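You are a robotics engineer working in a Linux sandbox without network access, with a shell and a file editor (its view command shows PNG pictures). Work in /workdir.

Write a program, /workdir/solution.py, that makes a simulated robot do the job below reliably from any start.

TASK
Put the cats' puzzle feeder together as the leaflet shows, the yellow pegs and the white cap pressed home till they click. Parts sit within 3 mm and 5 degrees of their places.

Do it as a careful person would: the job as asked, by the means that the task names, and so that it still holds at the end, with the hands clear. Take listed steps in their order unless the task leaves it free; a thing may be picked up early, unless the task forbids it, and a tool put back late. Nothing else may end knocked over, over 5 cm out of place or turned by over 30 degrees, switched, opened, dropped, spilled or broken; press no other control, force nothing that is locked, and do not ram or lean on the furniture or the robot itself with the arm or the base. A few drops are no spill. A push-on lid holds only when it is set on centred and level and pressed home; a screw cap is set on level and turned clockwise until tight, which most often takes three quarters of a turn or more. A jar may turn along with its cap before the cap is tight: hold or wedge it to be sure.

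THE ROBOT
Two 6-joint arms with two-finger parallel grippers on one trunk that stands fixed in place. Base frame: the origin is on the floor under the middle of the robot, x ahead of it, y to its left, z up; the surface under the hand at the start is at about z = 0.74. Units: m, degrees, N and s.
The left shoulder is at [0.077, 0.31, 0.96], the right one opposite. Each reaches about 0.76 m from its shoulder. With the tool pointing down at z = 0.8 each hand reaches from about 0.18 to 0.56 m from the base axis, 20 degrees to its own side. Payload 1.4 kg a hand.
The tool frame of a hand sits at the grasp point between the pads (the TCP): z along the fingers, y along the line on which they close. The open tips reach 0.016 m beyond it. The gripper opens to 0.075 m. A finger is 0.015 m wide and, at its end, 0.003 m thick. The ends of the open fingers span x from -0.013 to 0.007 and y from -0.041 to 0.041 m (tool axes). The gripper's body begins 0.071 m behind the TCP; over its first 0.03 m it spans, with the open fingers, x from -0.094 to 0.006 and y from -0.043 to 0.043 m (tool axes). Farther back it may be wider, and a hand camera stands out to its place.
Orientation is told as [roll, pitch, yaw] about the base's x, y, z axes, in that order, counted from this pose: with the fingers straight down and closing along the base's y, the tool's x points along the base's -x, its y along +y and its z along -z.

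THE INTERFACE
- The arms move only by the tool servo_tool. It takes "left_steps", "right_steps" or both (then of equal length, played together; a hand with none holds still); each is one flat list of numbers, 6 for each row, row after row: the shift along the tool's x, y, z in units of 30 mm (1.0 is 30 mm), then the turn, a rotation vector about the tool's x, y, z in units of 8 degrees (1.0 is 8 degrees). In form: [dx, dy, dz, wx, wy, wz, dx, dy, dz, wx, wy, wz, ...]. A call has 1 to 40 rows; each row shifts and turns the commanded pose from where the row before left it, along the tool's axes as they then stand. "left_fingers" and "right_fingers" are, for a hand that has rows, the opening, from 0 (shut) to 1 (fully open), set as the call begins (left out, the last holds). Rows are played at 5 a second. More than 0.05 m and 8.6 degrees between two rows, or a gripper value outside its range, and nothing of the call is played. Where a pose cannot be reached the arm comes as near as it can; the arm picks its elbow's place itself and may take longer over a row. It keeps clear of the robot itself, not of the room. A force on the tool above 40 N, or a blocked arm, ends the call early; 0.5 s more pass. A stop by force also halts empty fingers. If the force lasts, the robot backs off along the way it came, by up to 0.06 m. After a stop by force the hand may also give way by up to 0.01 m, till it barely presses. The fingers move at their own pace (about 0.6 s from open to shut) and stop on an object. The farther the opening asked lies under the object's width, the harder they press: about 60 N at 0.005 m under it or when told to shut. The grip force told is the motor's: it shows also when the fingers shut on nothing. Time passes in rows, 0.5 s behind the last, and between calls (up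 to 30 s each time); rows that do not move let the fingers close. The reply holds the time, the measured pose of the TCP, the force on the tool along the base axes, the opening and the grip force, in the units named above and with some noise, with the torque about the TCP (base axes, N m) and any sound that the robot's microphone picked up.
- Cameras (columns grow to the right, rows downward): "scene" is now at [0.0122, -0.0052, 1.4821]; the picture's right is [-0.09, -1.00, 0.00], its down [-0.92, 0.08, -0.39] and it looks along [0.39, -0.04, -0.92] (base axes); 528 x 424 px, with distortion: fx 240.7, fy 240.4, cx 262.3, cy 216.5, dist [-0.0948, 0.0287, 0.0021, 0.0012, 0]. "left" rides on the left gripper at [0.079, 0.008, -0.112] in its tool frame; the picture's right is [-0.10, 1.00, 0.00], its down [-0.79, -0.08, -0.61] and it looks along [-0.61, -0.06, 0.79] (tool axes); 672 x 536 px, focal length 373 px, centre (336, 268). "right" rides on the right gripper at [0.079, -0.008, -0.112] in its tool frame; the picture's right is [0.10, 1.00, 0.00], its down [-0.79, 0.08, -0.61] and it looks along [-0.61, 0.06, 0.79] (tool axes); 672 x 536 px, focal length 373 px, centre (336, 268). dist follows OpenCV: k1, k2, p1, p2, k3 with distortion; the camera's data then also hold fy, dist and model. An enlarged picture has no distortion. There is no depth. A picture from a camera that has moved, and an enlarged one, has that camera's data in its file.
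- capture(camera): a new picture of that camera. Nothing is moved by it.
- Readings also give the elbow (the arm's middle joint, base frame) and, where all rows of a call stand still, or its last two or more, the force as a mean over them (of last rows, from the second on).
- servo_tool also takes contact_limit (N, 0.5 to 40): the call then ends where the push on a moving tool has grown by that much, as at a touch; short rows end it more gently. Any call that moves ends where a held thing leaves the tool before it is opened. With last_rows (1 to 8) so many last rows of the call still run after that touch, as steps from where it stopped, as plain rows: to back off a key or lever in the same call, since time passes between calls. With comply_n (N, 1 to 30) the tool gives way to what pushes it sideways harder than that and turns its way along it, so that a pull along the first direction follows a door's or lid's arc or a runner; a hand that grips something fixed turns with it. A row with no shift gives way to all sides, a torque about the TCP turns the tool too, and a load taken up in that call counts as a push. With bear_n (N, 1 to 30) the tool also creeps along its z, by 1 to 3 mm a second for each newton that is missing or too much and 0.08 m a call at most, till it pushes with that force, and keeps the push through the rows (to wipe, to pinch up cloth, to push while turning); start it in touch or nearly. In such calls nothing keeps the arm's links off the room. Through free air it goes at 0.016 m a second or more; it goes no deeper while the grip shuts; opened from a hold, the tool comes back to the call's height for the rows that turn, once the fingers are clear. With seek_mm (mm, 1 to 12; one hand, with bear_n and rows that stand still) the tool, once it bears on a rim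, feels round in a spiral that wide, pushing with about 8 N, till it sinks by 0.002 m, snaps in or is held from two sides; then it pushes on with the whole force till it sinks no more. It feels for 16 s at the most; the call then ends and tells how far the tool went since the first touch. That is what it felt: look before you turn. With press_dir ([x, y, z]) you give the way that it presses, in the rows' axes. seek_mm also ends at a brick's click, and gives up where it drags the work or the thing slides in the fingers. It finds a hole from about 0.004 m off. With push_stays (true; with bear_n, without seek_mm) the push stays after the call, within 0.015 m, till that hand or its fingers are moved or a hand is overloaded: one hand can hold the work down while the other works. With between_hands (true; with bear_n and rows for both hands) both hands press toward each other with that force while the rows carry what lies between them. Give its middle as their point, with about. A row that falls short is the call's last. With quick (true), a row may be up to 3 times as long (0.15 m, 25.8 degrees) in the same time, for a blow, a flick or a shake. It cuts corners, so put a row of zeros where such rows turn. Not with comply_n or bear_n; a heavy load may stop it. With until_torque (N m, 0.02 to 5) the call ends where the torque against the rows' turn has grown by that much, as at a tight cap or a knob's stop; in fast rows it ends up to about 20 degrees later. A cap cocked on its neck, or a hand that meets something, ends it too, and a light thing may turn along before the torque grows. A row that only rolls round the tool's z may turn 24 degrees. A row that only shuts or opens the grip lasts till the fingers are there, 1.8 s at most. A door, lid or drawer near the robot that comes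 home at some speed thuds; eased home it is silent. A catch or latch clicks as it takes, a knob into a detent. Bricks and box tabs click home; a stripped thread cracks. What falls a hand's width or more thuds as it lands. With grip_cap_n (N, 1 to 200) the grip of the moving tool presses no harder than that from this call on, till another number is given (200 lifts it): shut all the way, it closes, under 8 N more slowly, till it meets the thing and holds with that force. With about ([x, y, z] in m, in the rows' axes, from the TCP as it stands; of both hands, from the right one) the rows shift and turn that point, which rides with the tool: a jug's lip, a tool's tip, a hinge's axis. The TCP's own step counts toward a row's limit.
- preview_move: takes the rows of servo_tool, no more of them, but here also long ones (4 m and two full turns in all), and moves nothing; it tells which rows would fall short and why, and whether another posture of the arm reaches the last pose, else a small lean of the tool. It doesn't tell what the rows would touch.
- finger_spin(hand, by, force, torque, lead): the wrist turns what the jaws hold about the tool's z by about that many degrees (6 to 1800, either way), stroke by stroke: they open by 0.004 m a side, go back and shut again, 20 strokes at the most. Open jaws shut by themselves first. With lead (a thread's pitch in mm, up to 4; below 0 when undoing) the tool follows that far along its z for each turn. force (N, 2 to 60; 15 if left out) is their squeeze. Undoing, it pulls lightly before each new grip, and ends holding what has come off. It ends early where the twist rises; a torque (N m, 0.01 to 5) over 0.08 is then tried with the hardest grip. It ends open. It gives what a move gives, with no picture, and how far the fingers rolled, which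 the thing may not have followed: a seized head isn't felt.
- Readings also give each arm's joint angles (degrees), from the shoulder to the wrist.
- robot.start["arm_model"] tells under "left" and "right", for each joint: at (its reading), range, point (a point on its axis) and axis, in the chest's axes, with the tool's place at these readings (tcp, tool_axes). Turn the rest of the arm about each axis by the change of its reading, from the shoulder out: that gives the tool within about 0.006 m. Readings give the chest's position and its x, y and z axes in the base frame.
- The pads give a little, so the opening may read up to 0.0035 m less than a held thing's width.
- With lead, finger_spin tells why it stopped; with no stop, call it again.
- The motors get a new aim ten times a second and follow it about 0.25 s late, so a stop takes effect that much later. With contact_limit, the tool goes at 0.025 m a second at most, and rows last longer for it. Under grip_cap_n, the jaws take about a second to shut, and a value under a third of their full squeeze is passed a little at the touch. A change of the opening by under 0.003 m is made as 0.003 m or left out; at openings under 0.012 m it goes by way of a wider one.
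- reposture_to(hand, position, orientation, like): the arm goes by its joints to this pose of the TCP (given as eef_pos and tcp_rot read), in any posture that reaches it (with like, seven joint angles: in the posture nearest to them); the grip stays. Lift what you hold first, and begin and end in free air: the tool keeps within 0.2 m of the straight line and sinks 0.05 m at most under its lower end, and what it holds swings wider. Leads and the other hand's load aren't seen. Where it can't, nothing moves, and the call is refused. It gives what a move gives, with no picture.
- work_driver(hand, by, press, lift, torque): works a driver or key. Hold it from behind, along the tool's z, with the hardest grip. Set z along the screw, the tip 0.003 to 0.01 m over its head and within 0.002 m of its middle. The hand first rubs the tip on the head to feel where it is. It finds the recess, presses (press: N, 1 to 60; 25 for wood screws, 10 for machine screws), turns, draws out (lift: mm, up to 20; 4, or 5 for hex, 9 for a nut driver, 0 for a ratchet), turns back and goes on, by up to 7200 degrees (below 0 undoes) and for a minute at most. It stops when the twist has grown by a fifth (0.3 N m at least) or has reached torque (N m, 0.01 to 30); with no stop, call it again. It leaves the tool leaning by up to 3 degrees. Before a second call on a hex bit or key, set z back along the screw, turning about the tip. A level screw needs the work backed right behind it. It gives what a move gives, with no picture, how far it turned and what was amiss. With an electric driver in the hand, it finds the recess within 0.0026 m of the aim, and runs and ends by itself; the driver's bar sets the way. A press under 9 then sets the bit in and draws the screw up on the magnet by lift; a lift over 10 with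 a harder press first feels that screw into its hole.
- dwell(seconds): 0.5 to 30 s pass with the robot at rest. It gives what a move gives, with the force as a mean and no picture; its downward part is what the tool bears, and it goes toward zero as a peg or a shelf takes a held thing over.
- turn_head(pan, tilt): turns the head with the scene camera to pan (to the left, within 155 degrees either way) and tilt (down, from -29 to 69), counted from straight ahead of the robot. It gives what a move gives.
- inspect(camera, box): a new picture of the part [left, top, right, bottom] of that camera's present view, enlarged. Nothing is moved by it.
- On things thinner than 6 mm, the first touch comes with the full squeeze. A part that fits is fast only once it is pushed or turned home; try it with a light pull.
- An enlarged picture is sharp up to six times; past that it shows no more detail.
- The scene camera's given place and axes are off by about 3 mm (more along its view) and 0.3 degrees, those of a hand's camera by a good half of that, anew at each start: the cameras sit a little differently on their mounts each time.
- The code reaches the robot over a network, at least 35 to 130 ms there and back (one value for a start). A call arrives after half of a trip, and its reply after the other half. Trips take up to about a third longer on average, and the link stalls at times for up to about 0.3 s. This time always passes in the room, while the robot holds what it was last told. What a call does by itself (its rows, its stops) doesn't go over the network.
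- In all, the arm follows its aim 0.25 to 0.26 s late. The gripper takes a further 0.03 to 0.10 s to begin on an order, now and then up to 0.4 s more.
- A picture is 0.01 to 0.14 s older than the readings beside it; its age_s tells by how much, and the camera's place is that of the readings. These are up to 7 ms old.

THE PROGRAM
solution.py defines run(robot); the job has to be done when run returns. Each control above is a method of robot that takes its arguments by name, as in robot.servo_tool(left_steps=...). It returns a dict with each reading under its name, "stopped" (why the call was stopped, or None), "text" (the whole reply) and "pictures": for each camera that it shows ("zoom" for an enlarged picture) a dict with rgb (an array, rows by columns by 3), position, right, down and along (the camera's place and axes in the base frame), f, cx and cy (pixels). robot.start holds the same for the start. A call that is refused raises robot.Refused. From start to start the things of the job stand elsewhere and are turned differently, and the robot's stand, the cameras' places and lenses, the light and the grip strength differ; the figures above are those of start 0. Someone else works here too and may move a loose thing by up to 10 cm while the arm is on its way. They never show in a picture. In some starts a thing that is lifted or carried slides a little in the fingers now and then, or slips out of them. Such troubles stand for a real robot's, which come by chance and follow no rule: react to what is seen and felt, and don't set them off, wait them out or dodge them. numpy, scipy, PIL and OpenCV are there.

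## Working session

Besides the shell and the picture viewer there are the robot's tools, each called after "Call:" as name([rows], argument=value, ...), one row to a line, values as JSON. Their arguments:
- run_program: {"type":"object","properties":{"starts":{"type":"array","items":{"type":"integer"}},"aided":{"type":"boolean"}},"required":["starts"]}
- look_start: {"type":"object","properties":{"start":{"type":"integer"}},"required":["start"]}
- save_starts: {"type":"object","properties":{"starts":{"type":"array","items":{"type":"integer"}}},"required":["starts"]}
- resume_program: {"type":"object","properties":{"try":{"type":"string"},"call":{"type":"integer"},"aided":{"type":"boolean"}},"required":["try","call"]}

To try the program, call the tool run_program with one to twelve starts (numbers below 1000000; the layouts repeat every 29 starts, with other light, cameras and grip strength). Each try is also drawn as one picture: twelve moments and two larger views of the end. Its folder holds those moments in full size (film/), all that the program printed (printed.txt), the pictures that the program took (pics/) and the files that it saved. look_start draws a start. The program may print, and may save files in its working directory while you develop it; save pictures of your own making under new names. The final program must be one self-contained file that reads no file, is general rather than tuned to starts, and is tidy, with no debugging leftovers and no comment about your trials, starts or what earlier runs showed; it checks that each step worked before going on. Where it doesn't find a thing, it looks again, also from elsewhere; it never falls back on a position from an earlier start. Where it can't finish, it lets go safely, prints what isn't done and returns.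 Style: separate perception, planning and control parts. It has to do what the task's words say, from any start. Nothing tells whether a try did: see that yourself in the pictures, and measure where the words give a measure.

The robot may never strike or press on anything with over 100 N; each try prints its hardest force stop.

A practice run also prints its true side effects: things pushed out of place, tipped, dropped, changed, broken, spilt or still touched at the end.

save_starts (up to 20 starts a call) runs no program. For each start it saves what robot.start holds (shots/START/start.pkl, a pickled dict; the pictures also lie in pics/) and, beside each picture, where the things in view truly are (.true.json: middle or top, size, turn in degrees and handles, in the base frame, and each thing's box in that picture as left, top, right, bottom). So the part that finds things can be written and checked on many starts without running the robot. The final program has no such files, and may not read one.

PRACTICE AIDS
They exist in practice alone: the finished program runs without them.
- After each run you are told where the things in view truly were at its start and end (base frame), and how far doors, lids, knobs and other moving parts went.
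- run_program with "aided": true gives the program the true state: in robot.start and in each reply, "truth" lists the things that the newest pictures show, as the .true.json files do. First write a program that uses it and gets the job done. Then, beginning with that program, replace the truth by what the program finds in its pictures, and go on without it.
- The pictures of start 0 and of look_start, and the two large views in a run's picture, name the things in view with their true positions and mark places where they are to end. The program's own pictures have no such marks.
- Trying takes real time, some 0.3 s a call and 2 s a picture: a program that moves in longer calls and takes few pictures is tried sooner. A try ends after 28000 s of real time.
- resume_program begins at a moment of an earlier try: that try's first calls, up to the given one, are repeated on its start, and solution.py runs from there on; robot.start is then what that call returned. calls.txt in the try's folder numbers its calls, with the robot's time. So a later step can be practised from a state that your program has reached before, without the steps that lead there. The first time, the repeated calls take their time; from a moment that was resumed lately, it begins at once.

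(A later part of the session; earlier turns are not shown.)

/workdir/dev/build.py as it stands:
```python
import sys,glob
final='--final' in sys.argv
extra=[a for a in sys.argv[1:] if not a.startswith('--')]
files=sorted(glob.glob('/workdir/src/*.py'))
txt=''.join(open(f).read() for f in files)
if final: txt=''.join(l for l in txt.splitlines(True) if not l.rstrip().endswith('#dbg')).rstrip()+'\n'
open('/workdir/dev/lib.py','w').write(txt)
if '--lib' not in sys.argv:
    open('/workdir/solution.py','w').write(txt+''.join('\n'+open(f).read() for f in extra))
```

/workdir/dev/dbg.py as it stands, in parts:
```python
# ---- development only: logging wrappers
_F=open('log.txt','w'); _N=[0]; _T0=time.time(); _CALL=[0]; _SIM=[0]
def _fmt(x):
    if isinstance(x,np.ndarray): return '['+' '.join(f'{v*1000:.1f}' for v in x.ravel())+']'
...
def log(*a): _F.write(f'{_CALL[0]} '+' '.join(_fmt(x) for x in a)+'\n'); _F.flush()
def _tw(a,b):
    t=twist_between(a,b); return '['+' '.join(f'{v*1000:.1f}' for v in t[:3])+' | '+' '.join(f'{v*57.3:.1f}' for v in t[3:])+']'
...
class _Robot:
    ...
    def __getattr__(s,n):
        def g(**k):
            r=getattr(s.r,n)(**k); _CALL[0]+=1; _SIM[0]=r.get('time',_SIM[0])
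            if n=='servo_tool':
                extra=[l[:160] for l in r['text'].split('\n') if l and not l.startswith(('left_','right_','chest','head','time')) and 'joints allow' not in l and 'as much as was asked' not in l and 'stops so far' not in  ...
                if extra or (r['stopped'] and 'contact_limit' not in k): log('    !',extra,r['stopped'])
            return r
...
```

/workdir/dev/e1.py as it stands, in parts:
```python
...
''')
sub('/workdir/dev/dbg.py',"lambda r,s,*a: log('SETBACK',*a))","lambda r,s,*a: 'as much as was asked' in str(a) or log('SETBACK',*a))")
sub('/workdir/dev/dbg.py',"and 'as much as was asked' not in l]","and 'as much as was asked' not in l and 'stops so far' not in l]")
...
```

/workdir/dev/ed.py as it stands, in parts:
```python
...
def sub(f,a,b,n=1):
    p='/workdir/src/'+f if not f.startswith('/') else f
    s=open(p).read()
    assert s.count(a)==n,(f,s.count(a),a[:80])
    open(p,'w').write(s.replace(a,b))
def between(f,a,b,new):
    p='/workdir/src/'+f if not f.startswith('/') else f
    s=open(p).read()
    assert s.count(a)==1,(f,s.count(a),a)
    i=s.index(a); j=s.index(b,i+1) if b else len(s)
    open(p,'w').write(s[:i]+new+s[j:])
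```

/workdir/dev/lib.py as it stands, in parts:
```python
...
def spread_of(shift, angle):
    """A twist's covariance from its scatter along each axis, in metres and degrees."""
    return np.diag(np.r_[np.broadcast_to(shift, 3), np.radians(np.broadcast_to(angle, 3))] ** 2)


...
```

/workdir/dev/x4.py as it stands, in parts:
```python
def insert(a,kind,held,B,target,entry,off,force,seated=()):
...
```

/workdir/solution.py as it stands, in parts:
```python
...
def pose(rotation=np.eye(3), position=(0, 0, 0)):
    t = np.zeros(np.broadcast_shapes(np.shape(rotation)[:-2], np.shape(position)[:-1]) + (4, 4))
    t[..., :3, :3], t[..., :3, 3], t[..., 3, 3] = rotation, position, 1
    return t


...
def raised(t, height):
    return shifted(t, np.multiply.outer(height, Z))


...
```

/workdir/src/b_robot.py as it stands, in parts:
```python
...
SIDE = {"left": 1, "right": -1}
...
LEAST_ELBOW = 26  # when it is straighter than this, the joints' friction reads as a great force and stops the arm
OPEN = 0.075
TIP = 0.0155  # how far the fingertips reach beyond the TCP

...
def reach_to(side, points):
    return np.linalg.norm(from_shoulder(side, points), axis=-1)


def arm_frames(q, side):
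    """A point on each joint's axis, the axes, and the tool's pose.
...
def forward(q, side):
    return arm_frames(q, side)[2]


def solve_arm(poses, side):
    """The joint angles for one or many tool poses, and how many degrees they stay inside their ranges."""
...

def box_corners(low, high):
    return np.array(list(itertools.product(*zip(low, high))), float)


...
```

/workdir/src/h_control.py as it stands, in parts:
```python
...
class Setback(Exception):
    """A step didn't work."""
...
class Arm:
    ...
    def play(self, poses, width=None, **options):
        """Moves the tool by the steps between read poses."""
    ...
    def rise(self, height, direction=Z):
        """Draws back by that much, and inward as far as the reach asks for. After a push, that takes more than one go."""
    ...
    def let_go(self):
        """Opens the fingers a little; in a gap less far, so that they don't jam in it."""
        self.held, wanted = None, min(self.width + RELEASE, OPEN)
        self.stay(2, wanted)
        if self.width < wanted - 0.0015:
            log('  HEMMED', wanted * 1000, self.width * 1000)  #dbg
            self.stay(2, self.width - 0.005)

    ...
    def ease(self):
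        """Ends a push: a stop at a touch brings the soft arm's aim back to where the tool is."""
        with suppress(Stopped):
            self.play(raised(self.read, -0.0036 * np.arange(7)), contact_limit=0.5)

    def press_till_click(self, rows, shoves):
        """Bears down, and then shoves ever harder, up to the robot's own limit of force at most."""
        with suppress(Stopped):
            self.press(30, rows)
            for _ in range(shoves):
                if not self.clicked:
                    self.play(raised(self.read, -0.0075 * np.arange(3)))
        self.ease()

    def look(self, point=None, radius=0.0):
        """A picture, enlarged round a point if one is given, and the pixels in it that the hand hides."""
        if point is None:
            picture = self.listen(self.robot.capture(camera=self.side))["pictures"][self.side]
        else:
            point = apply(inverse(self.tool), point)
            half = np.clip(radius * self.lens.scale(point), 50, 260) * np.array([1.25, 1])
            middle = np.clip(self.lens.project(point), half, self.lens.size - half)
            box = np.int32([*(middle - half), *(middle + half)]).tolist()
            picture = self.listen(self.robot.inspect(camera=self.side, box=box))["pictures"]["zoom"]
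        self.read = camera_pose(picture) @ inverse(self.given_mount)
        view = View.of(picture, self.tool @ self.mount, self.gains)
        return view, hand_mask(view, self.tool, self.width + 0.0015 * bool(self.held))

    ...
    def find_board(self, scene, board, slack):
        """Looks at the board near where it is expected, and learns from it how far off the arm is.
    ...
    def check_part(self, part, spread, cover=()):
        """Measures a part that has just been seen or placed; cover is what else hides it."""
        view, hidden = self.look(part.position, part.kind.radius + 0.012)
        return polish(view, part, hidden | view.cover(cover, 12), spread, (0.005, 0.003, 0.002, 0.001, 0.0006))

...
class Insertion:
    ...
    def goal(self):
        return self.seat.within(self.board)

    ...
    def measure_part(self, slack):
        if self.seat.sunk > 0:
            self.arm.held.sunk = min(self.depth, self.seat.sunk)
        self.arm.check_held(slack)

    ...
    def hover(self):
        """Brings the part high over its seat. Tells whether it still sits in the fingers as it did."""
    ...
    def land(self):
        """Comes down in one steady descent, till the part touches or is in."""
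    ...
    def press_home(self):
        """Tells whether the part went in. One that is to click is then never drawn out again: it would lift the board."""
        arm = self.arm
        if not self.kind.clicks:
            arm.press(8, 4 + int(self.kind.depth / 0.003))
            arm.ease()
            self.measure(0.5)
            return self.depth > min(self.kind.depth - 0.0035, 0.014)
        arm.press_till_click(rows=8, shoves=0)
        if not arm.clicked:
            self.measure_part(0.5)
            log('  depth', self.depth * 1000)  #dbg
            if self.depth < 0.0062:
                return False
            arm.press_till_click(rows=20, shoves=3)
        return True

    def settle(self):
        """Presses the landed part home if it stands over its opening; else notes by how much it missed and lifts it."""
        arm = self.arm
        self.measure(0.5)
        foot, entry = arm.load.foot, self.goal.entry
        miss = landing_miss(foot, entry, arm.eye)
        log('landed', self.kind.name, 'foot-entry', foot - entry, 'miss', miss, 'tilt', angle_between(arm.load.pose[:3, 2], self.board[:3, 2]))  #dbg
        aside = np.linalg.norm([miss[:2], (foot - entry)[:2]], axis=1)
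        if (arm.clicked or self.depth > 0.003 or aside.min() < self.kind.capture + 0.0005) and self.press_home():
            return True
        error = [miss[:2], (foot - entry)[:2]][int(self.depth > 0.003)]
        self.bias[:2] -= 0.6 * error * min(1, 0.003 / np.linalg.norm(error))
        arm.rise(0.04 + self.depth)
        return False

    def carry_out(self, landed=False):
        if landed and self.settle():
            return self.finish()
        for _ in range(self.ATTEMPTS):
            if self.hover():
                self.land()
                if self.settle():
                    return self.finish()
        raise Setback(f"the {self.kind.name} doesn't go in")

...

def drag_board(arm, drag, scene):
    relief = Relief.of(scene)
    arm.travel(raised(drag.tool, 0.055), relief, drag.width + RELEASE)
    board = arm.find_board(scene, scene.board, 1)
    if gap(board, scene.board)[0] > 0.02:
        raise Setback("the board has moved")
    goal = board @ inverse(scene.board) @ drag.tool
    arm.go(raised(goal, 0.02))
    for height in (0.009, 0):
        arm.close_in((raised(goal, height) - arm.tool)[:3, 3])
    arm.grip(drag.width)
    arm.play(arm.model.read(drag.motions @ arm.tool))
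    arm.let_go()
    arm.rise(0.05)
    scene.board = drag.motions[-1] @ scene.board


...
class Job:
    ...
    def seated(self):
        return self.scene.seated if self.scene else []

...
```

```bash
cd /workdir; cat src/f_hands.py | sed -n 1,203p
```

```text
# ======================================================================================================================
# Perception: what the hands' cameras tell
# ======================================================================================================================

def about(origin, other):
    """The matrix that turns a twist about one origin into the same motion as a twist about another."""
    return np.block([[np.eye(3), np.cross(other - origin, np.eye(3))], [np.zeros((3, 3)), np.eye(3)]])


class ArmModel:
    """Learns by how much a tool's true pose differs from what the motors tell (a Kalman filter).

    The unknowns are offsets of the joints, the tool and the arm's base, the joints' sag and play under the links'
    weight, and a remainder that holds only near the place where it was measured.
    """
    LASTING = np.r_[[0.04] * 6, [0.003] * 3, [0.02] * 3, [0.004] * 3, [0.02] * 3, 0.003, 0.003, 0.01, 0.01, [0.01] * 3]
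    LOCAL = np.r_[[0.0015] * 3, [0.005] * 3]
    LOCAL_REACH = 0.15
    MASSES = np.array([1.4, 1.0, 0.45, 0.4, 0.6])

    def __init__(self, side):
        self.side = side
        self.state = np.zeros(len(self.LASTING) + 6)
        self.covariance = np.diag(np.r_[self.LASTING, self.LOCAL] ** 2)
        self.measured_at = np.eye(4)

    def design(self, read):
        """The tool's twist for each unknown."""
        points, axes, _ = arm_frames(solve_arm(read, self.side)[0], self.side)
        joints = np.swapaxes(np.concatenate([np.cross(axes, read[..., None, :3, 3] - points), axes], -1), -1, -2)
        middles = np.stack([points[..., 1:3, :].mean(-2), points[..., 2:4, :].mean(-2), points[..., 3, :],
                            points[..., 4, :], apply(read, (-0.04, 0, -0.11))], -2)
        moments = np.triu(np.tile(self.MASSES, (5, 1))) @ middles - np.cumsum(self.MASSES[::-1])[::-1, None] * points[..., 1:, :]
        torques = np.sum(np.cross(moments, -9.8 * Z) * axes[..., 1:, :], -1)[..., None, :]
        tool, plain = np.zeros(joints.shape), np.broadcast_to(np.eye(6), joints.shape)
        tool[..., :3, :3] = tool[..., 3:, 3:] = read[..., :3, :3]
        return np.concatenate([joints, tool, plain, joints[..., 1:5] * torques[..., :4],
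                               joints[..., 3:] * np.tanh(torques[..., 2:] / 0.05), plain], -1)

    def fading(self, read):
        """The share of each unknown that holds at a pose: the remainder fades with the way from where it was measured."""
        distance, angle = gap(read, self.measured_at)
        kept = np.exp(-((distance + 0.002 * angle) / self.LOCAL_REACH) ** 2 / 2)
        return np.where(np.arange(len(self.state)) < len(self.LASTING), 1.0, kept[..., None])

    def belief(self, read):
        """The state and its covariance at a pose."""
        fading = self.fading(read)
        fresh = np.diag(np.r_[0 * self.LASTING, (1.08 - fading[-1] ** 2) * self.LOCAL ** 2])
        return fading * self.state, self.covariance * np.outer(fading, fading) + fresh

    def true(self, read):
        return nudged(read, (self.design(read) @ (self.fading(read) * self.state)[..., None])[..., 0])

    def read(self, true, rounds=3):
        """What the motors tell when the tool is at that pose."""
        read = true
        for _ in range(rounds):
            read = nudged(read, twist_between(self.true(read), true))
        return read

    def spread(self, read, origin):
        """The covariance of the tool's twist about an origin."""
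        design = about(read[:3, 3], origin) @ self.design(read)
        return design @ self.belief(read)[1] @ design.T

    def learn(self, read, expected, seen, spread, remaining):
        """Takes in that the hand's camera saw a thing elsewhere than expected.

        spread and remaining are the covariances of that difference before and after the fit.
        """
        state, covariance = self.belief(read)
        design, believed = self.design(read), self.true(read)
        implied = expected @ inverse(seen) @ believed
        change = about(read[:3, 3], expected[:3, 3])
        gain = covariance @ (change @ design).T @ np.linalg.inv(spread)
        self.state = state + gain @ change @ (twist_between(read, implied) - design @ state)
        self.covariance = covariance - gain @ (spread - remaining) @ gain.T
        self.measured_at = read


def find_fingers(view, width):
    """How far off their place a picture, given in the tool's frame, shows the fingertips; or None."""
    pieces = finger_pieces(1, width / 2, FINGER[1:4]) + finger_pieces(-1, width / 2, FINGER[1:4])

    def measure(hand, reach):
        points, normals = silhouette(view, [apply(hand, piece) for piece in pieces], 1.5)
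        tips = points[:, 2] > hand[2, 3] - 0.029
        return [find_edges(view, points[tips], normals[tips], reach * view.scale(np.zeros(3)), view.cover([]),
                           hollow_strength)]
    hand, _, edges = refine(np.eye(4), measure, spread_of(0.002, 0.01), (0.007, 0.005, 0.003, 0.002, 0.001))
    found, looked = agreement(edges, 0.0004)
    return hand[:3, 3] if found > 0.6 * looked else None


def hand_mask(view, tool, width):
    return view.cover([apply(tool, piece) for piece in hand_pieces(width)], 0.0007 * view.scale(tool[:3, 3]) + 1)


def slide_board(view, board, seated, hidden, reach):
    """Turns the board about the camera, by so many pixels at most, to where its edges best meet the picture's."""
    brightness = np.log(cv2.GaussianBlur(view.rgb.sum(2), (0, 0), 2) + 0.05)
    yellowness = np.log(cv2.GaussianBlur((view.rgb[..., 0] + 0.02) / (view.rgb[..., 2] + 0.02), (0, 0), 2))
    slopes = [[np.pad(g * ~hidden, 2 * reach) for g in np.gradient(image)] for image in (brightness, -yellowness)]
    shifts = np.arange(-reach, reach + 1, 2)

    def swung(rotvec):
        return view.camera @ pose(turn(rotvec)) @ inverse(view.camera)
    best = (-np.inf, board)
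    for roll, nearer in itertools.product(np.radians(np.arange(-4, 5) * reach / 32), np.array([-1, 0, 1]) * reach / 8000):
        guess = shifted(swung(roll * Z) @ board, nearer * view.camera[:3, 2])
        total = -0.0002 * np.float32(np.add.outer(shifts ** 2, shifts ** 2)) * (64 / reach) ** 2
        outlines = board_circles(view, guess, seated, 8), rectangle_rim(view, guess, BOARD_HALF, BOARD_TOP, 0.008)
        for (points, normals), (down, right) in zip(outlines, slopes):
            pixels = view.project(points)
            seen = view.inside(pixels, 1 - reach) & (view.local(points)[:, 2] > 0.03)
            for (x, y), (nx, ny) in zip(pixels[seen].astype(int) + reach, np.float32(normals[seen])):
                window = np.s_[y:y + 2 * reach + 1:2, x:x + 2 * reach + 1:2]
                total += np.clip(right[window] * nx + down[window] * ny, -0.05, 0.05)
        _, score, _, (x, y) = cv2.minMaxLoc(total)
        if score > best[0]:
            best = (score, swung(np.array([-shifts[y], shifts[x], 0]) / view.f) @ guess)
    return best[1]


def spot_board(view, board, seated, hidden, spread):
    """Fits the board in a hand's picture. Returns its pose, the covariance and the share of edges found."""
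    def fit(start):
        seen, remaining, edges = refine(start, lambda b, reach: board_edges(view, b, seated, reach, hidden), spread,
                                        (0.005, 0.003, 0.002, 0.0012, 0.0008), board)
        found, looked = agreement(edges)
        return seen, remaining, found / (looked + 10)
    fits = [fit(board)]
    if fits[0][2] < 0.75:
        unsure = np.sqrt(np.trace(spread[3:, 3:])) > 0.03
        fits.append(fit(slide_board(view, board, seated, hidden, 80 if unsure else 40)))
    return max(fits, key=lambda f: f[2])


def polish(view, part, hidden, spread, reaches, expected=None):
    """Fits a part near its pose; its score is the share of edges found."""
    seen, _, edges = refine(part.pose, lambda p, reach: part_edges(view, replace(part, pose=p), reach, hidden),
                            spread, reaches, expected)
    found, looked = agreement(edges)
    return replace(part, pose=seen, score=found / (looked + 4))


def look_alikes(part):
    """The other orientations that a part may have when it seems to lie so."""
    if part.kind is PEG and part.tilt > 45:
        return [rot(Z, 180) @ part.pose[:3, :3]]
    if part.kind is CAP:
        return resting_turns(CAP)[:2] + resting_turns(CAP)[2::3]
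    return [np.eye(3)] if part.kind is LID and part.tilt > 8 else []


def spot_part(view, part, hidden, spread, loose):
    """Looks for a part round about where it is expected; a loose one may also lie otherwise."""
    kind = part.kind
    near, window = view.crop(part.position, 1.5 * kind.radius + 0.03)
    like, hidden = likeness(kind, hsv(near.rgb)), hidden[window]
    if kind is CAP:
        like *= stands_out(near, hsv(near.rgb))

    def matches(turns):
        guesses = [pose(turned, part.position) for turned in turns]
        return match(near, kind, guesses, colour_evidence(kind, like, hidden), 0.022) if guesses else []

    def fit(start, bonus=0.0):
        reaches = (0.006, 0.004, 0.003, 0.002, 0.001)[2 * (kind is CAP):]
        seen = polish(near, replace(part, pose=start), hidden, spread, reaches, pose(start[:3, :3], part.position))
        return replace(seen, score=bonus + rating(near, seen, part_edges(near, seen, 0.001, hidden), like, hidden, 7e-4))
    fits = [fit(part.pose, 0.04), fit(matches([part.pose[:3, :3]])[0][1], 0.04)]
    if loose:
        fits += [fit(start) for _, start in matches(look_alikes(part))]
        if max(p.score for p in fits) < 0.72 and kind is not CAP:
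            fits += [fit(start, -0.04) for start in varied(kind, matches(likely_turns(kind)))]
    return max(fits, key=lambda p: p.score)


def spot_held(view, tool, held, hidden, slack):
    """Fits a part in the fingers, which may have slid or swung about the line on which they close.

    held and the result are given in the tool's frame; slack scales how far it may have moved.
    """
    frame = np.kron(np.eye(2), tool[:3, :3])
    spread = frame @ spread_of((0.002 * slack, 0.0005, 0.002 * slack), (1, 4 * slack, 1.5)) @ frame.T
    part, reaches = held.within(tool), (0.004, 0.003, 0.002, 0.001, 0.0006)

    def support(candidate):
        return agreement(part_edges(view, candidate, 0.0006, hidden))[0]
    seen = polish(view, part, hidden, spread, reaches[2 * (slack < 1 or held.kind is CAP):])
    if seen.score < 0.7:
        swung = [turned_about(part.pose, apply(tool, 0.008 * Z), rot(tool[:3, 1], a)) for a in range(-40, 41, 10)]
        evidence = colour_evidence(held.kind, likeness(held.kind, hsv(view.rgb)), hidden)
        for start in [part.pose] + [start for _, start in match(view, held.kind, swung, evidence, 0.015)[:4]]:
            slid = shifted(start, -tool[:3, 1] * ((start - part.pose)[:3, 3] @ tool[:3, 1]))
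            other = polish(view, replace(part, pose=slid), hidden, spread, reaches)
            if other.score > seen.score + 0.1 and support(other) > support(seen):
                seen = other
    return seen.within(inverse(tool))
```

```bash
cd /workdir; sed -n 1,135p src/g_planning.py; echo .......; sed -n 380,420p src/g_planning.py; cat dev/px.py
```

```text
# ======================================================================================================================
# Planning: room to move
# ======================================================================================================================

TIP_POINTS = surface_points(finger_pieces(1, 0, FINGER[:3]), 0.0035)
SHANK_POINTS = surface_points(finger_pieces(1, 0, FINGER[2:]), 0.008)
BODY_POINTS = surface_points([PALM] + WRIST_AND_CAMERA, 0.014)
HULL_POINTS = surface_points(hand_pieces(OPEN) + WRIST_AND_CAMERA, 0.035)
AXLE_POINTS = surface_points([AXLE_PIECE], 0.003)
LENS = np.array([0.079, 0, -0.112])
RELEASE = 0.016  # by how much the fingers open to let go
NO_WAY = -1000.0  # the merit of what can't be done; what is easy has a merit near zero


def paired(points, width):
    """Points of one finger, for both fingers at that opening."""
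    one = points + width / 2 * Y
    return np.vstack([one, one * (1, -1, 1)])


def hand_points(width):
    return np.vstack([paired(TIP_POINTS, width), paired(SHANK_POINTS, width), BODY_POINTS])


def backed(tool, distance):
    return shifted(tool, -distance * tool[..., :3, 2])


def way_in(tool):
    """The direction from which the fingers come down on both sides of a part: up, as far as their planes allow."""
    return unit(Z - tool[..., 2:3, 1] * tool[..., :3, 1])


class Relief:
    """A map of how high the things on the table reach."""
    LOW, GRAIN, SHAPE = np.array([-0.2, -0.9]), 0.002, (600, 900)

    def __init__(self, boxes, clouds):
        heights = np.full(self.SHAPE, TABLE, np.float32)
        for box in sorted(boxes, key=lambda b: b[:, 2].max()):
            cv2.fillConvexPoly(heights, cv2.convexHull(np.int32(np.stack(self.cells(box)[::-1], 1))), box[:, 2].max())
        for cloud in clouds:
            np.maximum.at(heights, self.cells(cloud), cloud[:, 2])
        self.maps = {0: cv2.morphologyEx(heights, cv2.MORPH_CLOSE, np.ones((3, 3)))}

    @classmethod
    def of(cls, scene, without=None):
        parts = [seat.within(scene.board) for seat in scene.seated] + [p for p in scene.loose if p is not without]
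        return cls(scene.supports() + scene.walls, [apply(scene.board, AXLE_POINTS)] + [p.skin() for p in parts])

    def cells(self, points):
        return tuple(np.clip(np.rint((points[..., k] - self.LOW[k]) / self.GRAIN), 0, self.SHAPE[k] - 1).astype(int)
                     for k in (0, 1))

    def above(self, points, margin=0):
        """How high each point is above the highest thing within the margin round it."""
        if margin not in self.maps:
            self.maps[margin] = cv2.dilate(self.maps[0], np.ones([2 * round(margin / self.GRAIN) + 1] * 2))
        return points[..., 2] - self.maps[margin][self.cells(points)]

    def room(self, tools, points, margin=0):
        """For each pose of a tool, the least height of its points."""
        return self.above(apply(tools, points), margin).min(-1)

    def landed(self, tool, width):
        """A tool's pose, drawn back on its way in as far as its fingertips would be sunk."""
        up = way_in(tool)
        return shifted(tool, max(-self.room(tool, paired(TIP_POINTS, width)), 0) / up[2] * up)

    def outlines(self):
        """Points round the things on the table."""
        contours = cv2.findContours(np.uint8(self.maps[0] > TABLE + 0.002), cv2.RETR_EXTERNAL, cv2.CHAIN_APPROX_NONE)[0]
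        cells = np.vstack([contour[::3, 0, ::-1] for contour in contours])
        return np.c_[self.LOW + cells * self.GRAIN, np.full(len(cells), TABLE)]

    def body_room(self, tools, width):
        """The room to spare under a hand, its fingertips left out."""
        return np.minimum(self.room(tools, paired(SHANK_POINTS, width), 0.004) - 0.002,
                          self.room(tools, BODY_POINTS, 0.008) - 0.003)


def room_merit(room, plenty):
    return np.where(room > 0, -0.8 * ramp(room, plenty, 0) ** 2, NO_WAY)


def trunk_room(read):
    """How far a hand stays clear of the robot's plate and of the pillars under its shoulders, for read poses."""
    x, y, z = np.moveaxis(apply(read, HULL_POINTS), -1, 0)
    plate = np.maximum(np.maximum(x - 0.166, np.abs(y) - 0.448), z - 0.854)
    pillars = np.maximum(np.hypot(x, np.abs(y) - 0.3) - 0.1, z - 1.0)
    return np.minimum(plate, pillars).min(-1)


def posture_merit(model, tools, lift=0.05, load=0.3, spare=0.0):
    """Rates tool poses by the reach to spare, there, higher up and farther out, and by the wrist's lever for a push."""
    read = model.read(tools, 1)
    q, margin = solve_arm(read, model.side)
    beyond = shifted(read, lift * Z + spare * unit(from_shoulder(model.side, read[..., :3, 3])))
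    margin = np.minimum(margin, solve_arm(beyond, model.side)[1] + 2)
    lever = np.linalg.norm((arm_frames(q, model.side)[0][..., 3, :] - read[..., :3, 3])[..., :2], axis=-1)
    merit = (-ramp(margin, 13, 2) ** 2 - 0.6 * ramp(q[..., 2], STEADY_ELBOW + 10, STEADY_ELBOW - 12) ** 2
             - load * (lever / 0.11) ** 2 - 0.15 * (q[..., 5] / 90) ** 2)
    return np.where(margin > 2, merit + room_merit(trunk_room(read) - 0.008, 0.025), NO_WAY)


def attainable(q):
    """Joint angles brought within their ranges."""
    low = np.maximum(JOINT_RANGE[:, 0], np.where(np.arange(6) == 2, STRAIGHT_ELBOW, -np.inf))
    return np.clip(q, low, JOINT_RANGE[:, 1])


def joint_way(side, start, goal):
    """Poses on the way from one read pose to another on which the joints turn evenly."""
    first, last = (attainable(solve_arm(end, side)[0]) for end in (start, goal))
    for count in itertools.count(2):
        poses = forward(np.linspace(first, last, count), side)
        distance, angle = gap(poses[:-1], poses[1:])
        if distance.max() < 0.035 and angle.max() < 7.5:
            return poses


def elbow_angle(side, read):
    return solve_arm(read, side)[0][..., 2]


def stations(side, ends, level, back):
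    """Poses over the ends of a way: at a level at least and, where they are far out, drawn back by some way."""
    out = from_shoulder(side, ends[:, :3, 3])
    drawn = np.clip(np.linalg.norm(out, axis=1, keepdims=True) - 0.48, 0, back)
    return shifted(ends, np.maximum(level - ends[:, 2, 3:], 0) * Z - drawn * unit(out))


def clear_stations(model, ends, relief, points):
    """The nearest stations between which a hand's points pass clear of everything; else the farthest in reach."""
    bent = np.minimum(elbow_angle(model.side, model.read(ends, 2)) - 0.5, STEADY_ELBOW)
.......
            landed = self.ground.landed(centred[k], openings[k])
            room = self.relief.body_room(landed, openings[k])  # at need, its margins are given up
            merit = merits[k] + room_merit(room + 0.003, 0.018) - 1.2 * ramp(room, 0.001, -0.003)
            way = inverse(part.pose) @ shifted(tools[k], np.outer([0, 0.008, 0.016, 0.03], way_in(tools[k])))
            if (merit > best.get(grips.family[k], Move()).merit + 1e-6 and merit > NO_WAY / 2
                    and not touches(self.kind, way, hand_points(grips.width[k] + 0.009 + abs(skew) / 3000)).any()):
                best[grips.family[k]] = Pick(merit, side, centred[k], part, grips[k], openings[k], scoops[k])
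        return list(best.values())

    def pressing_merit(self, side, tools):
        """The soft arm presses a part home by aiming well below it, and that pose has to be open to it, too."""
        if not self.kind.clicks:
            return 0.0
        return np.maximum(posture_merit(self.models[side], raised(tools, -0.07), 0, 0), -1.2)

    def pick_to_press(self):
        """The pick with which a part that stands in its seat is best pressed home."""
        picks = [pick for side in SIDE for pick in self.picks(side, 0) if pick.grip.seats]
        return max(picks, default=Pick(), key=lambda pick: pick.merit + self.pressing_merit(pick.side, pick.tool)
                   + posture_merit(self.models[pick.side], pick.tool, load=0.9))

    def seating(self, side, held, width):
        """How a hand seats the part that it holds (given in the tool's frame)."""
        tools = self.seat.pose @ pose(rot(Z, range(0, 360, self.kind.period or 10))) @ inverse(held.pose)
        merits = posture_merit(self.models[side], tools, self.kind.depth + 0.04, 0.9 if self.kind.clicks else 0.4, 0.014)
        tools, merits = tools[merits > NO_WAY / 2], merits[merits > NO_WAY / 2]
        merits += self.pressing_merit(side, tools)
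        tips = np.vstack([paired(TIP_POINTS, width), paired(TIP_POINTS, width + RELEASE)])
        merits += room_merit(self.relief.room(tools, tips, 0.002) - 0.002 * self.kind.clicks, 0.003)
        merits += room_merit(self.relief.body_room(tools, width + RELEASE), 0.015)
        entry = self.seat.entry
        sights = entry + np.linspace(0.15, 0.7, 20)[:, None] * (apply(tools, LENS) - entry)[:, None]
        merits -= 0.6 * (self.relief.above(sights, 0.004).min(-1, initial=1) < 0)
        return best_of(Seating, side, merits - NO_WAY ** 2 * (angle_between(held.pose[:3, 2], -Z) > 42), tools)

    def seating_merit(self, side, grip):
        if (side, grip.family) not in self.seating_merits:
            seating = self.seating(side, Part(self.kind, inverse(grip.tool)), grip.width) if grip.seats else Move()
            self.seating_merits[side, grip.family] = seating.merit
        return self.seating_merits[side, grip.family]

import numpy as np
from scipy.spatial.transform import Rotation as R
np.set_printoptions(precision=1,suppress=True,linewidth=200)
DOWN=np.diag([-1.,1,-1])
def run(robot):
    S='left'; st={}
    def rd(r):
        return np.array(r[S+'_eef_pos']),R.from_euler('xyz',r[S+'_tcp_rot'],degrees=True)
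    r=robot.dwell(seconds=.5); p0,R0=rd(r); st['r']=r
    def show(tag,r):
        p,Q=rd(r); st['r']=r
        print(tag,'d',(p-p0)*1000,'rot',(Q*R0.inv()).as_rotvec(degrees=True),'F',np.array(r[S+'_force']),'M',np.array(r[S+'_moment'])*10,'SNAP' if 'snap' in r['text'] else '',(r['stopped'] or '')[:60])
    def axes(): return rd(st['r'])[1].as_matrix()@DOWN
    def press(f,n,**k): show(f'press {f} {n} {k}',robot.servo_tool(**{S+'_steps':[0.]*6*n},bear_n=f,press_dir=(-axes()[2]).tolist(),**k))
    def move(d,w=(0,0,0),n=1,**k):
        A=axes(); show(f'move {d} {w}',robot.servo_tool(**{S+'_steps':(list(A.T@np.array(d)/30/n)+list(A.T@np.array(w)/8/n))*n},**k))
    show('start',r); print(p0,axes()[:,2],r[S+'_joint angles'])
    def T(r):
        a,b,c=r[S+'_tcp_rot']; return pose(rot(Z,c)@rot(Y,b)@rot(X,a)@DOWN,r[S+'_eef_pos'])
    q0=solve_arm(T(r),S)[0]; P,ax,tool=arm_frames(q0,S); K=np.array([80,80,80,10,10,10.])
    def ff(f0,f1,n,share=1.,**k):
        dq=np.degrees(np.cross(ax,tool[:3,3]-P)@-Z/K)
        ps=forward(q0+np.linspace(f0,f1,n+1)[:,None]*dq,S)
        if share<1: ps=np.array([blend1(raised(tool,p[2,3]-tool[2,3]),p,share) for p in ps])
        steps=inverse(ps[:-1])@ps[1:]; rows=np.c_[steps[:,:3,3]/.03,np.degrees(rotvec_of(steps[:,:3,:3]))/8]
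        print('   aim',(ps[-1]-tool)[:3,3]*1000,gap(ps[-1],tool)[1].round())
        show(f'ff {f1}',robot.servo_tool(**{S+'_steps':rows.ravel().tolist()},**k))
    def blend1(a,b,s): return nudged(a,s*twist_between(a,b))
    BODY
```

```bash
cd /workdir; cat dev/ed.py; python3 - <<'EOF'
import sys; sys.path.insert(0,'dev')
from ed import *
sub('src/b_robot.py','''OPEN = 0.075
''','''STIFFNESS = np.array([80.0, 80.0, 80.0, 10.0, 10.0, 10.0])  # of the joints, in N m for each radian
OPEN = 0.075
''')
sub('src/b_robot.py','''def box_corners(low, high):''','''def pushing_aim(poses, side, force):
    """Where the soft arm has to aim for its tool to stay at a pose and push straight down with a force."""
    q = solve_arm(poses, side)[0]
    points, axes, tool = arm_frames(q, side)
    levers = np.cross(axes, tool[..., None, :3, 3] - points) @ -Z
    return forward(q + np.degrees(np.asarray(force)[..., None] * levers / STIFFNESS), side)


def box_corners(low, high):''')
sub('src/g_planning.py','raised(tools, -0.07), 0, 0), -1.2)','pushing_aim(tools, side, 27), 0, 0), -1.2)')
between('src/h_control.py','    def press_till_click(self, rows, shoves):','    def look(self, point=None','''    def press_till_click(self, force, shoves=0):
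        """Pushes straight down, step by step up to a force. Shoves after that are harder, but also push outward."""
        aims = pushing_aim(self.read, self.side, np.linspace(0, force, 13))
        before = self.tool  #dbg
        with suppress(Stopped):
            for first, last in ((0, 7), (7, 10), (10, 12)):
                if not self.clicked:
                    self.play(aims[first:last + 1])
                    log('  ff', force * last / 12, self.clicked, _tw(before, self.tool), _FORCE[self.side])  #dbg
            for _ in range(shoves):
                if not self.clicked:
                    self.play(raised(self.read, -0.006 * np.arange(3)))
                    log('  shove', self.clicked, _tw(before, self.tool), _FORCE[self.side])  #dbg
        self.ease()
        log('  after', self.clicked, _tw(before, self.tool), _FORCE[self.side], 'r', reach_to(self.side, self.tool[:3, 3]))  #dbg

''')
between('src/h_control.py','        arm.press_till_click(rows=8, shoves=0)','    def settle(self):','''        arm.press_till_click(20)
        if not arm.clicked:
            self.measure_part(0.5)
            log('  depth', self.depth * 1000)  #dbg
            if self.depth < 0.005:
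                return False
        for force, shoves in ((26, 4), (16, 7)):
            if not arm.clicked:
                arm.press_till_click(force, shoves)
        return True

''')
between('src/h_control.py','    def carry_out(self, landed=False):','def drag_board(','''    def bring_home(self, landed):
        if landed and self.settle():
            return
        for _ in range(self.ATTEMPTS):
            if self.hover():
                self.land()
                if self.settle():
                    return
        raise Setback(f"the {self.kind.name} doesn't go in")

    def check_seated(self):
        with_part = replace(self.scene, seated=self.scene.seated + [self.seat])
        self.board = self.arm.find_board(with_part, self.board, 1)
        seen = self.arm.check_part(self.goal, spread_of(0.003, 3))
        log('finish', self.kind.name, seen.position - self.goal.position, seen.score)  #dbg
        if seen.score < 0.4 or np.linalg.norm(seen.position - self.goal.position) > 0.005:
            raise Setback(f"the {self.kind.name} doesn't sit right")

    def carry_out(self, landed=False):
        """A part that is to click counts as seated by its click alone; any other by how it is seen to sit."""
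        arm = self.arm
        try:
            self.bring_home(landed)
        except Setback:
            if not arm.clicked:
                raise
        if arm.clicked:
            self.scene.seated.append(self.seat)
        arm.let_go()
        arm.rise(0.045)
        if not self.kind.clicks:
            self.check_seated()
            self.scene.seated.append(self.seat)
        elif not arm.clicked:
            raise Setback(f"the {self.kind.name} hasn't clicked")


''')
sub('dev/dbg.py',"_SIM=[0]\n","_SIM=[0]; _FORCE={}\n")
sub('dev/dbg.py',"            if n=='servo_tool':\n","            if n=='servo_tool':\n                _FORCE.update({k:str(np.round(r[k+'_force']).astype(int).tolist()) for k in SIDE})\n")
EOF
python3 dev/build.py dev/dbg.py; python3 -c "
import solution as s, numpy as np
T=s.pose(s.DOWN,(0.45,0.2,0.8))
print(np.round(s.pushing_aim(T,'left',np.array([0,26.]))[:,:3,3],3), s.pushing_aim(np.zeros((0,4,4)),'left',27).shape, s.pushing_aim(np.array([T,T]),'left',27).shape)"; rm -f log.txt; grep -n "def press_till_click" -A22 src/h_control.py | head -40; grep -n "def next_seat" -A14 src/*.py;  grep -n "def standing_in" -A14 src/*.py
```

```text
import sys
def sub(f,a,b,n=1):
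    p='/workdir/src/'+f if not f.startswith('/') else f
    s=open(p).read()
    assert s.count(a)==n,(f,s.count(a),a[:80])
    open(p,'w').write(s.replace(a,b))
def between(f,a,b,new):
    p='/workdir/src/'+f if not f.startswith('/') else f
    s=open(p).read()
    assert s.count(a)==1,(f,s.count(a),a)
    i=s.index(a); j=s.index(b,i+1) if b else len(s)
    open(p,'w').write(s[:i]+new+s[j:])
179:    def press_till_click(self, rows, shoves):
180-        """Bears down, and then shoves ever harder, up to the robot's own limit of force at most."""
181-        with suppress(Stopped):
182-            self.press(30, rows)
183-            for _ in range(shoves):
184-                if not self.clicked:
185-                    self.play(raised(self.read, -0.0075 * np.arange(3)))
186-        self.ease()
187-
188-    def look(self, point=None, radius=0.0):
189-        """A picture, enlarged round a point if one is given, and the pixels in it that the hand hides."""
190-        if point is None:
191-            picture = self.listen(self.robot.capture(camera=self.side))["pictures"][self.side]
192-        else:
193-            point = apply(inverse(self.tool), point)
194-            half = np.clip(radius * self.lens.scale(point), 50, 260) * np.array([1.25, 1])
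195-            middle = np.clip(self.lens.project(point), half, self.lens.size - half)
196-            box = np.int32([*(middle - half), *(middle + half)]).tolist()
197-            picture = self.listen(self.robot.inspect(camera=self.side, box=box))["pictures"]["zoom"]
198-        self.read = camera_pose(picture) @ inverse(self.given_mount)
199-        view = View.of(picture, self.tool @ self.mount, self.gains)
200-        return view, hand_mask(view, self.tool, self.width + 0.0015 * bool(self.held))
201-
src/g_planning.py:544:def next_seat(scene):
src/g_planning.py-545-    """Of the seats that are due, one that a part stands in, or else the farthest; None once all is done."""
src/g_planning.py-546-    return max(scene.due(), default=None, key=lambda seat: (
src/g_planning.py-547-        scene.standing_in(seat) is not None, reach_to(SERVERS[seat.kind][0], seat.within(scene.board).position)))
src/g_planning.py-548-
src/g_planning.py-549-
src/g_planning.py-550-def remoteness(boards, seated):
src/g_planning.py-551-    """By how much the farthest empty seats lie beyond easy reach, for poses of the board."""
src/g_planning.py-552-    beyond = [reach_to(SERVERS[seat.kind][0], apply(boards, seat.position)) - SERVERS[seat.kind][1]
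src/g_planning.py-553-              for seat in SEATS if seat not in seated]
src/g_planning.py-554-    return 0.015 * np.log(np.sum(np.exp(np.array(beyond) / 0.015), 0) / 2)
src/g_planning.py-555-
src/g_planning.py-556-
src/g_planning.py-557-def board_handles(seated):
src/g_planning.py-558-    """Where the board can be pinched: by the axle, or by the walls round empty wells.
src/e_finding.py:389:    def standing_in(self, seat):
src/e_finding.py-390-        """The loose part that stands in a seat without having been pressed home, or None."""
src/e_finding.py-391-        place = seat.within(self.board)
src/e_finding.py-392-        return next((part for part in self.parts(seat.kind) if np.linalg.norm(part.position - place.position) < 0.011
src/e_finding.py-393-                     and turn_apart(part.kind, part.pose, place.pose) < 12), None)
src/e_finding.py-394-
src/e_finding.py-395-
src/e_finding.py-396-def still_seated(view, board, seated, loose):
src/e_finding.py-397-    """The seated parts, less those that aren't seen in their seats while one too many of their kind lies about."""
src/e_finding.py-398-    surplus = Counter(part.kind for part in loose if part.score > 0.75)
src/e_finding.py-399-    surplus.subtract(seat.kind for seat in SEATS if seat not in seated)
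src/e_finding.py-400-    colours, present, nearer = hsv(view.rgb), [], view.cover([])
src/e_finding.py-401-    for seat in sorted(seated, key=lambda s: np.linalg.norm(s.within(board).position - view.eye)):
src/e_finding.py-402-        shown = view.cover(seat.within(board).pieces()) & ~nearer
src/e_finding.py-403-        capped = any(np.allclose(other.position[:2], seat.position[:2]) for other in present)Traceback (most recent call last):
  File "<stdin>", line 3, in <module>
  File "/workdir/dev/ed.py", line 4, in sub
    s=open(p).read()
      ~~~~^^^
FileNotFoundError: [Errno 2] No such file or directory: '/workdir/src/src/b_robot.py'
Traceback (most recent call last):
  File "<string>", line 4, in <module>
    print(np.round(s.pushing_aim(T,'left',np.array([0,26.]))[:,:3,3],3), s.pushing_aim(np.zeros((0,4,4)),'left',27).shape, s.pushing_aim(np.array([T,T]),'left',27).shape)
                   ^^^^^^^^^^^^^
AttributeError: module 'solution' has no attribute 'pushing_aim'
```

```bash
cd /workdir; python3 - <<'EOF'
import sys; sys.path.insert(0,'dev')
from ed import *
sub('b_robot.py','''OPEN = 0.075
''','''STIFFNESS = np.array([80.0, 80.0, 80.0, 10.0, 10.0, 10.0])  # of the joints, in N m for each radian
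OPEN = 0.075
''')
sub('b_robot.py','''def box_corners(low, high):''','''def pushing_aim(poses, side, force):
    """Where the soft arm has to aim for its tool to stay at a pose and push straight down with a force."""
    q = solve_arm(poses, side)[0]
    points, axes, tool = arm_frames(q, side)
    levers = np.cross(axes, tool[..., None, :3, 3] - points) @ -Z
    return forward(q + np.degrees(np.asarray(force)[..., None] * levers / STIFFNESS), side)


def box_corners(low, high):''')
sub('g_planning.py','raised(tools, -0.07), 0, 0), -1.2)','pushing_aim(tools, side, 27), 0, 0), -1.2)')
between('h_control.py','    def press_till_click(self, rows, shoves):','    def look(self, point=None','''    def press_till_click(self, force, shoves=0):
        """Pushes straight down, step by step up to a force. Shoves after that are harder, but also push outward."""
        aims = pushing_aim(self.read, self.side, np.linspace(0, force, 13))
        before = self.tool  #dbg
        with suppress(Stopped):
            for first, last in ((0, 7), (7, 10), (10, 12)):
                if not self.clicked:
                    self.play(aims[first:last + 1])
                    log('  ff', force * last / 12, self.clicked, _tw(before, self.tool), _FORCE[self.side])  #dbg
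            for _ in range(shoves):
                if not self.clicked:
                    self.play(raised(self.read, -0.006 * np.arange(3)))
                    log('  shove', self.clicked, _tw(before, self.tool), _FORCE[self.side])  #dbg
        self.ease()
        log('  after', self.clicked, _tw(before, self.tool), _FORCE[self.side], 'r', reach_to(self.side, self.tool[:3, 3]))  #dbg

''')
between('h_control.py','        arm.press_till_click(rows=8, shoves=0)','    def settle(self):','''        arm.press_till_click(20)
        if not arm.clicked:
            self.measure_part(0.5)
            log('  depth', self.depth * 1000)  #dbg
            if self.depth < 0.005:
                return False
        for force, shoves in ((26, 4), (16, 7)):
            if not arm.clicked:
                arm.press_till_click(force, shoves)
        return True

''')
between('h_control.py','    def carry_out(self, landed=False):','def drag_board(','''    def bring_home(self, landed):
        if landed and self.settle():
            return
        for _ in range(self.ATTEMPTS):
            if self.hover():
                self.land()
                if self.settle():
                    return
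        raise Setback(f"the {self.kind.name} doesn't go in")

    def check_seated(self):
        with_part = replace(self.scene, seated=self.scene.seated + [self.seat])
        self.board = self.arm.find_board(with_part, self.board, 1)
        seen = self.arm.check_part(self.goal, spread_of(0.003, 3))
        log('finish', self.kind.name, seen.position - self.goal.position, seen.score)  #dbg
        if seen.score < 0.4 or np.linalg.norm(seen.position - self.goal.position) > 0.005:
            raise Setback(f"the {self.kind.name} doesn't sit right")

    def carry_out(self, landed=False):
        """A part that is to click counts as seated by its click alone; any other by how it is seen to sit."""
        arm = self.arm
        try:
            self.bring_home(landed)
        except Setback:
            if not arm.clicked:
                raise
        if arm.clicked:
            self.scene.seated.append(self.seat)
        arm.let_go()
        arm.rise(0.045)
        if not self.kind.clicks:
            self.check_seated()
            self.scene.seated.append(self.seat)
        elif not arm.clicked:
            raise Setback(f"the {self.kind.name} hasn't clicked")


''')
sub('/workdir/dev/dbg.py',"_SIM=[0]\n","_SIM=[0]; _FORCE={}\n")
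sub('/workdir/dev/dbg.py',"            if n=='servo_tool':\n","            if n=='servo_tool':\n                _FORCE.update({k:str(np.round(r[k+'_force']).astype(int).tolist()) for k in SIDE})\n")
EOF
python3 dev/build.py dev/dbg.py; python3 -c "
import solution as s, numpy as np
T=s.pose(s.DOWN,(0.45,0.2,0.8))
print(np.round(s.pushing_aim(T,'left',np.array([0,26.]))[:,:3,3],3), s.pushing_aim(np.zeros((0,4,4)),'left',27).shape, s.pushing_aim(np.array([T,T]),'left',27).shape)"; rm -f log.txt; ls dev/*.py | tr '\n' ' '; cat dev/sm.sh
```

```text
[[0.45  0.2   0.8  ]
 [0.432 0.208 0.737]] (0, 4, 4) (2, 4, 4)
dev/b1.py dev/bench.py dev/bench2.py dev/body.py dev/build.py dev/c1.py dev/c2.py dev/c3.py dev/c4.py dev/dbg.py dev/e1.py dev/e2.py dev/e3.py dev/e31.py dev/e32.py dev/e33.py dev/e34.py dev/e4.py dev/e5.py dev/ed.py dev/ex.py dev/ex2.py dev/ex3.py dev/ex4.py dev/expo.py dev/g1.py dev/g2.py dev/g3.py dev/g4.py dev/kin.py dev/kq.py dev/lib.py dev/lk.py dev/p1.py dev/p2.py dev/px.py dev/pxhead.py dev/q1.py dev/q10.py dev/q11.py dev/q12.py dev/q2.py dev/q3.py dev/q4.py dev/q5.py dev/q6.py dev/q7.py dev/q8.py dev/q9.py dev/r1.py dev/s1.py dev/s2.py dev/shapefit.py dev/t1.py dev/t10.py dev/t11.py dev/t2.py dev/t3.py dev/t4.py dev/t5.py dev/t6.py dev/t7.py dev/t8.py dev/t9.py dev/u1.py dev/u2.py dev/vis.py dev/x0.py dev/x1.py dev/x1b.py dev/x2.py dev/x2b.py dev/x3.py dev/x4.py dev/x5.py dev/x6.py dev/y1.py dev/y2.py dev/y3.py dev/y4.py dev/y5.py dev/z1.py dev/z2.py dev/z3.py dev/z4.py dev/z5.py dev/z6.py dev/z7.py #!/bin/bash
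# summary of a run: dev/sm.sh 034
for d in /workdir/runs/$1_start*; do echo "=== ${d##*start}: $(tail -1 $d/printed.txt | cut -c1-100)"; grep -E "SETBACK|Traceback|HEMMED" $d/log.txt | cut -c1-130 | awk '{k=$0; sub(/^[0-9]+ /,"",k); if(k!=p) print "   " $0; p=k}' | head -14; done
```

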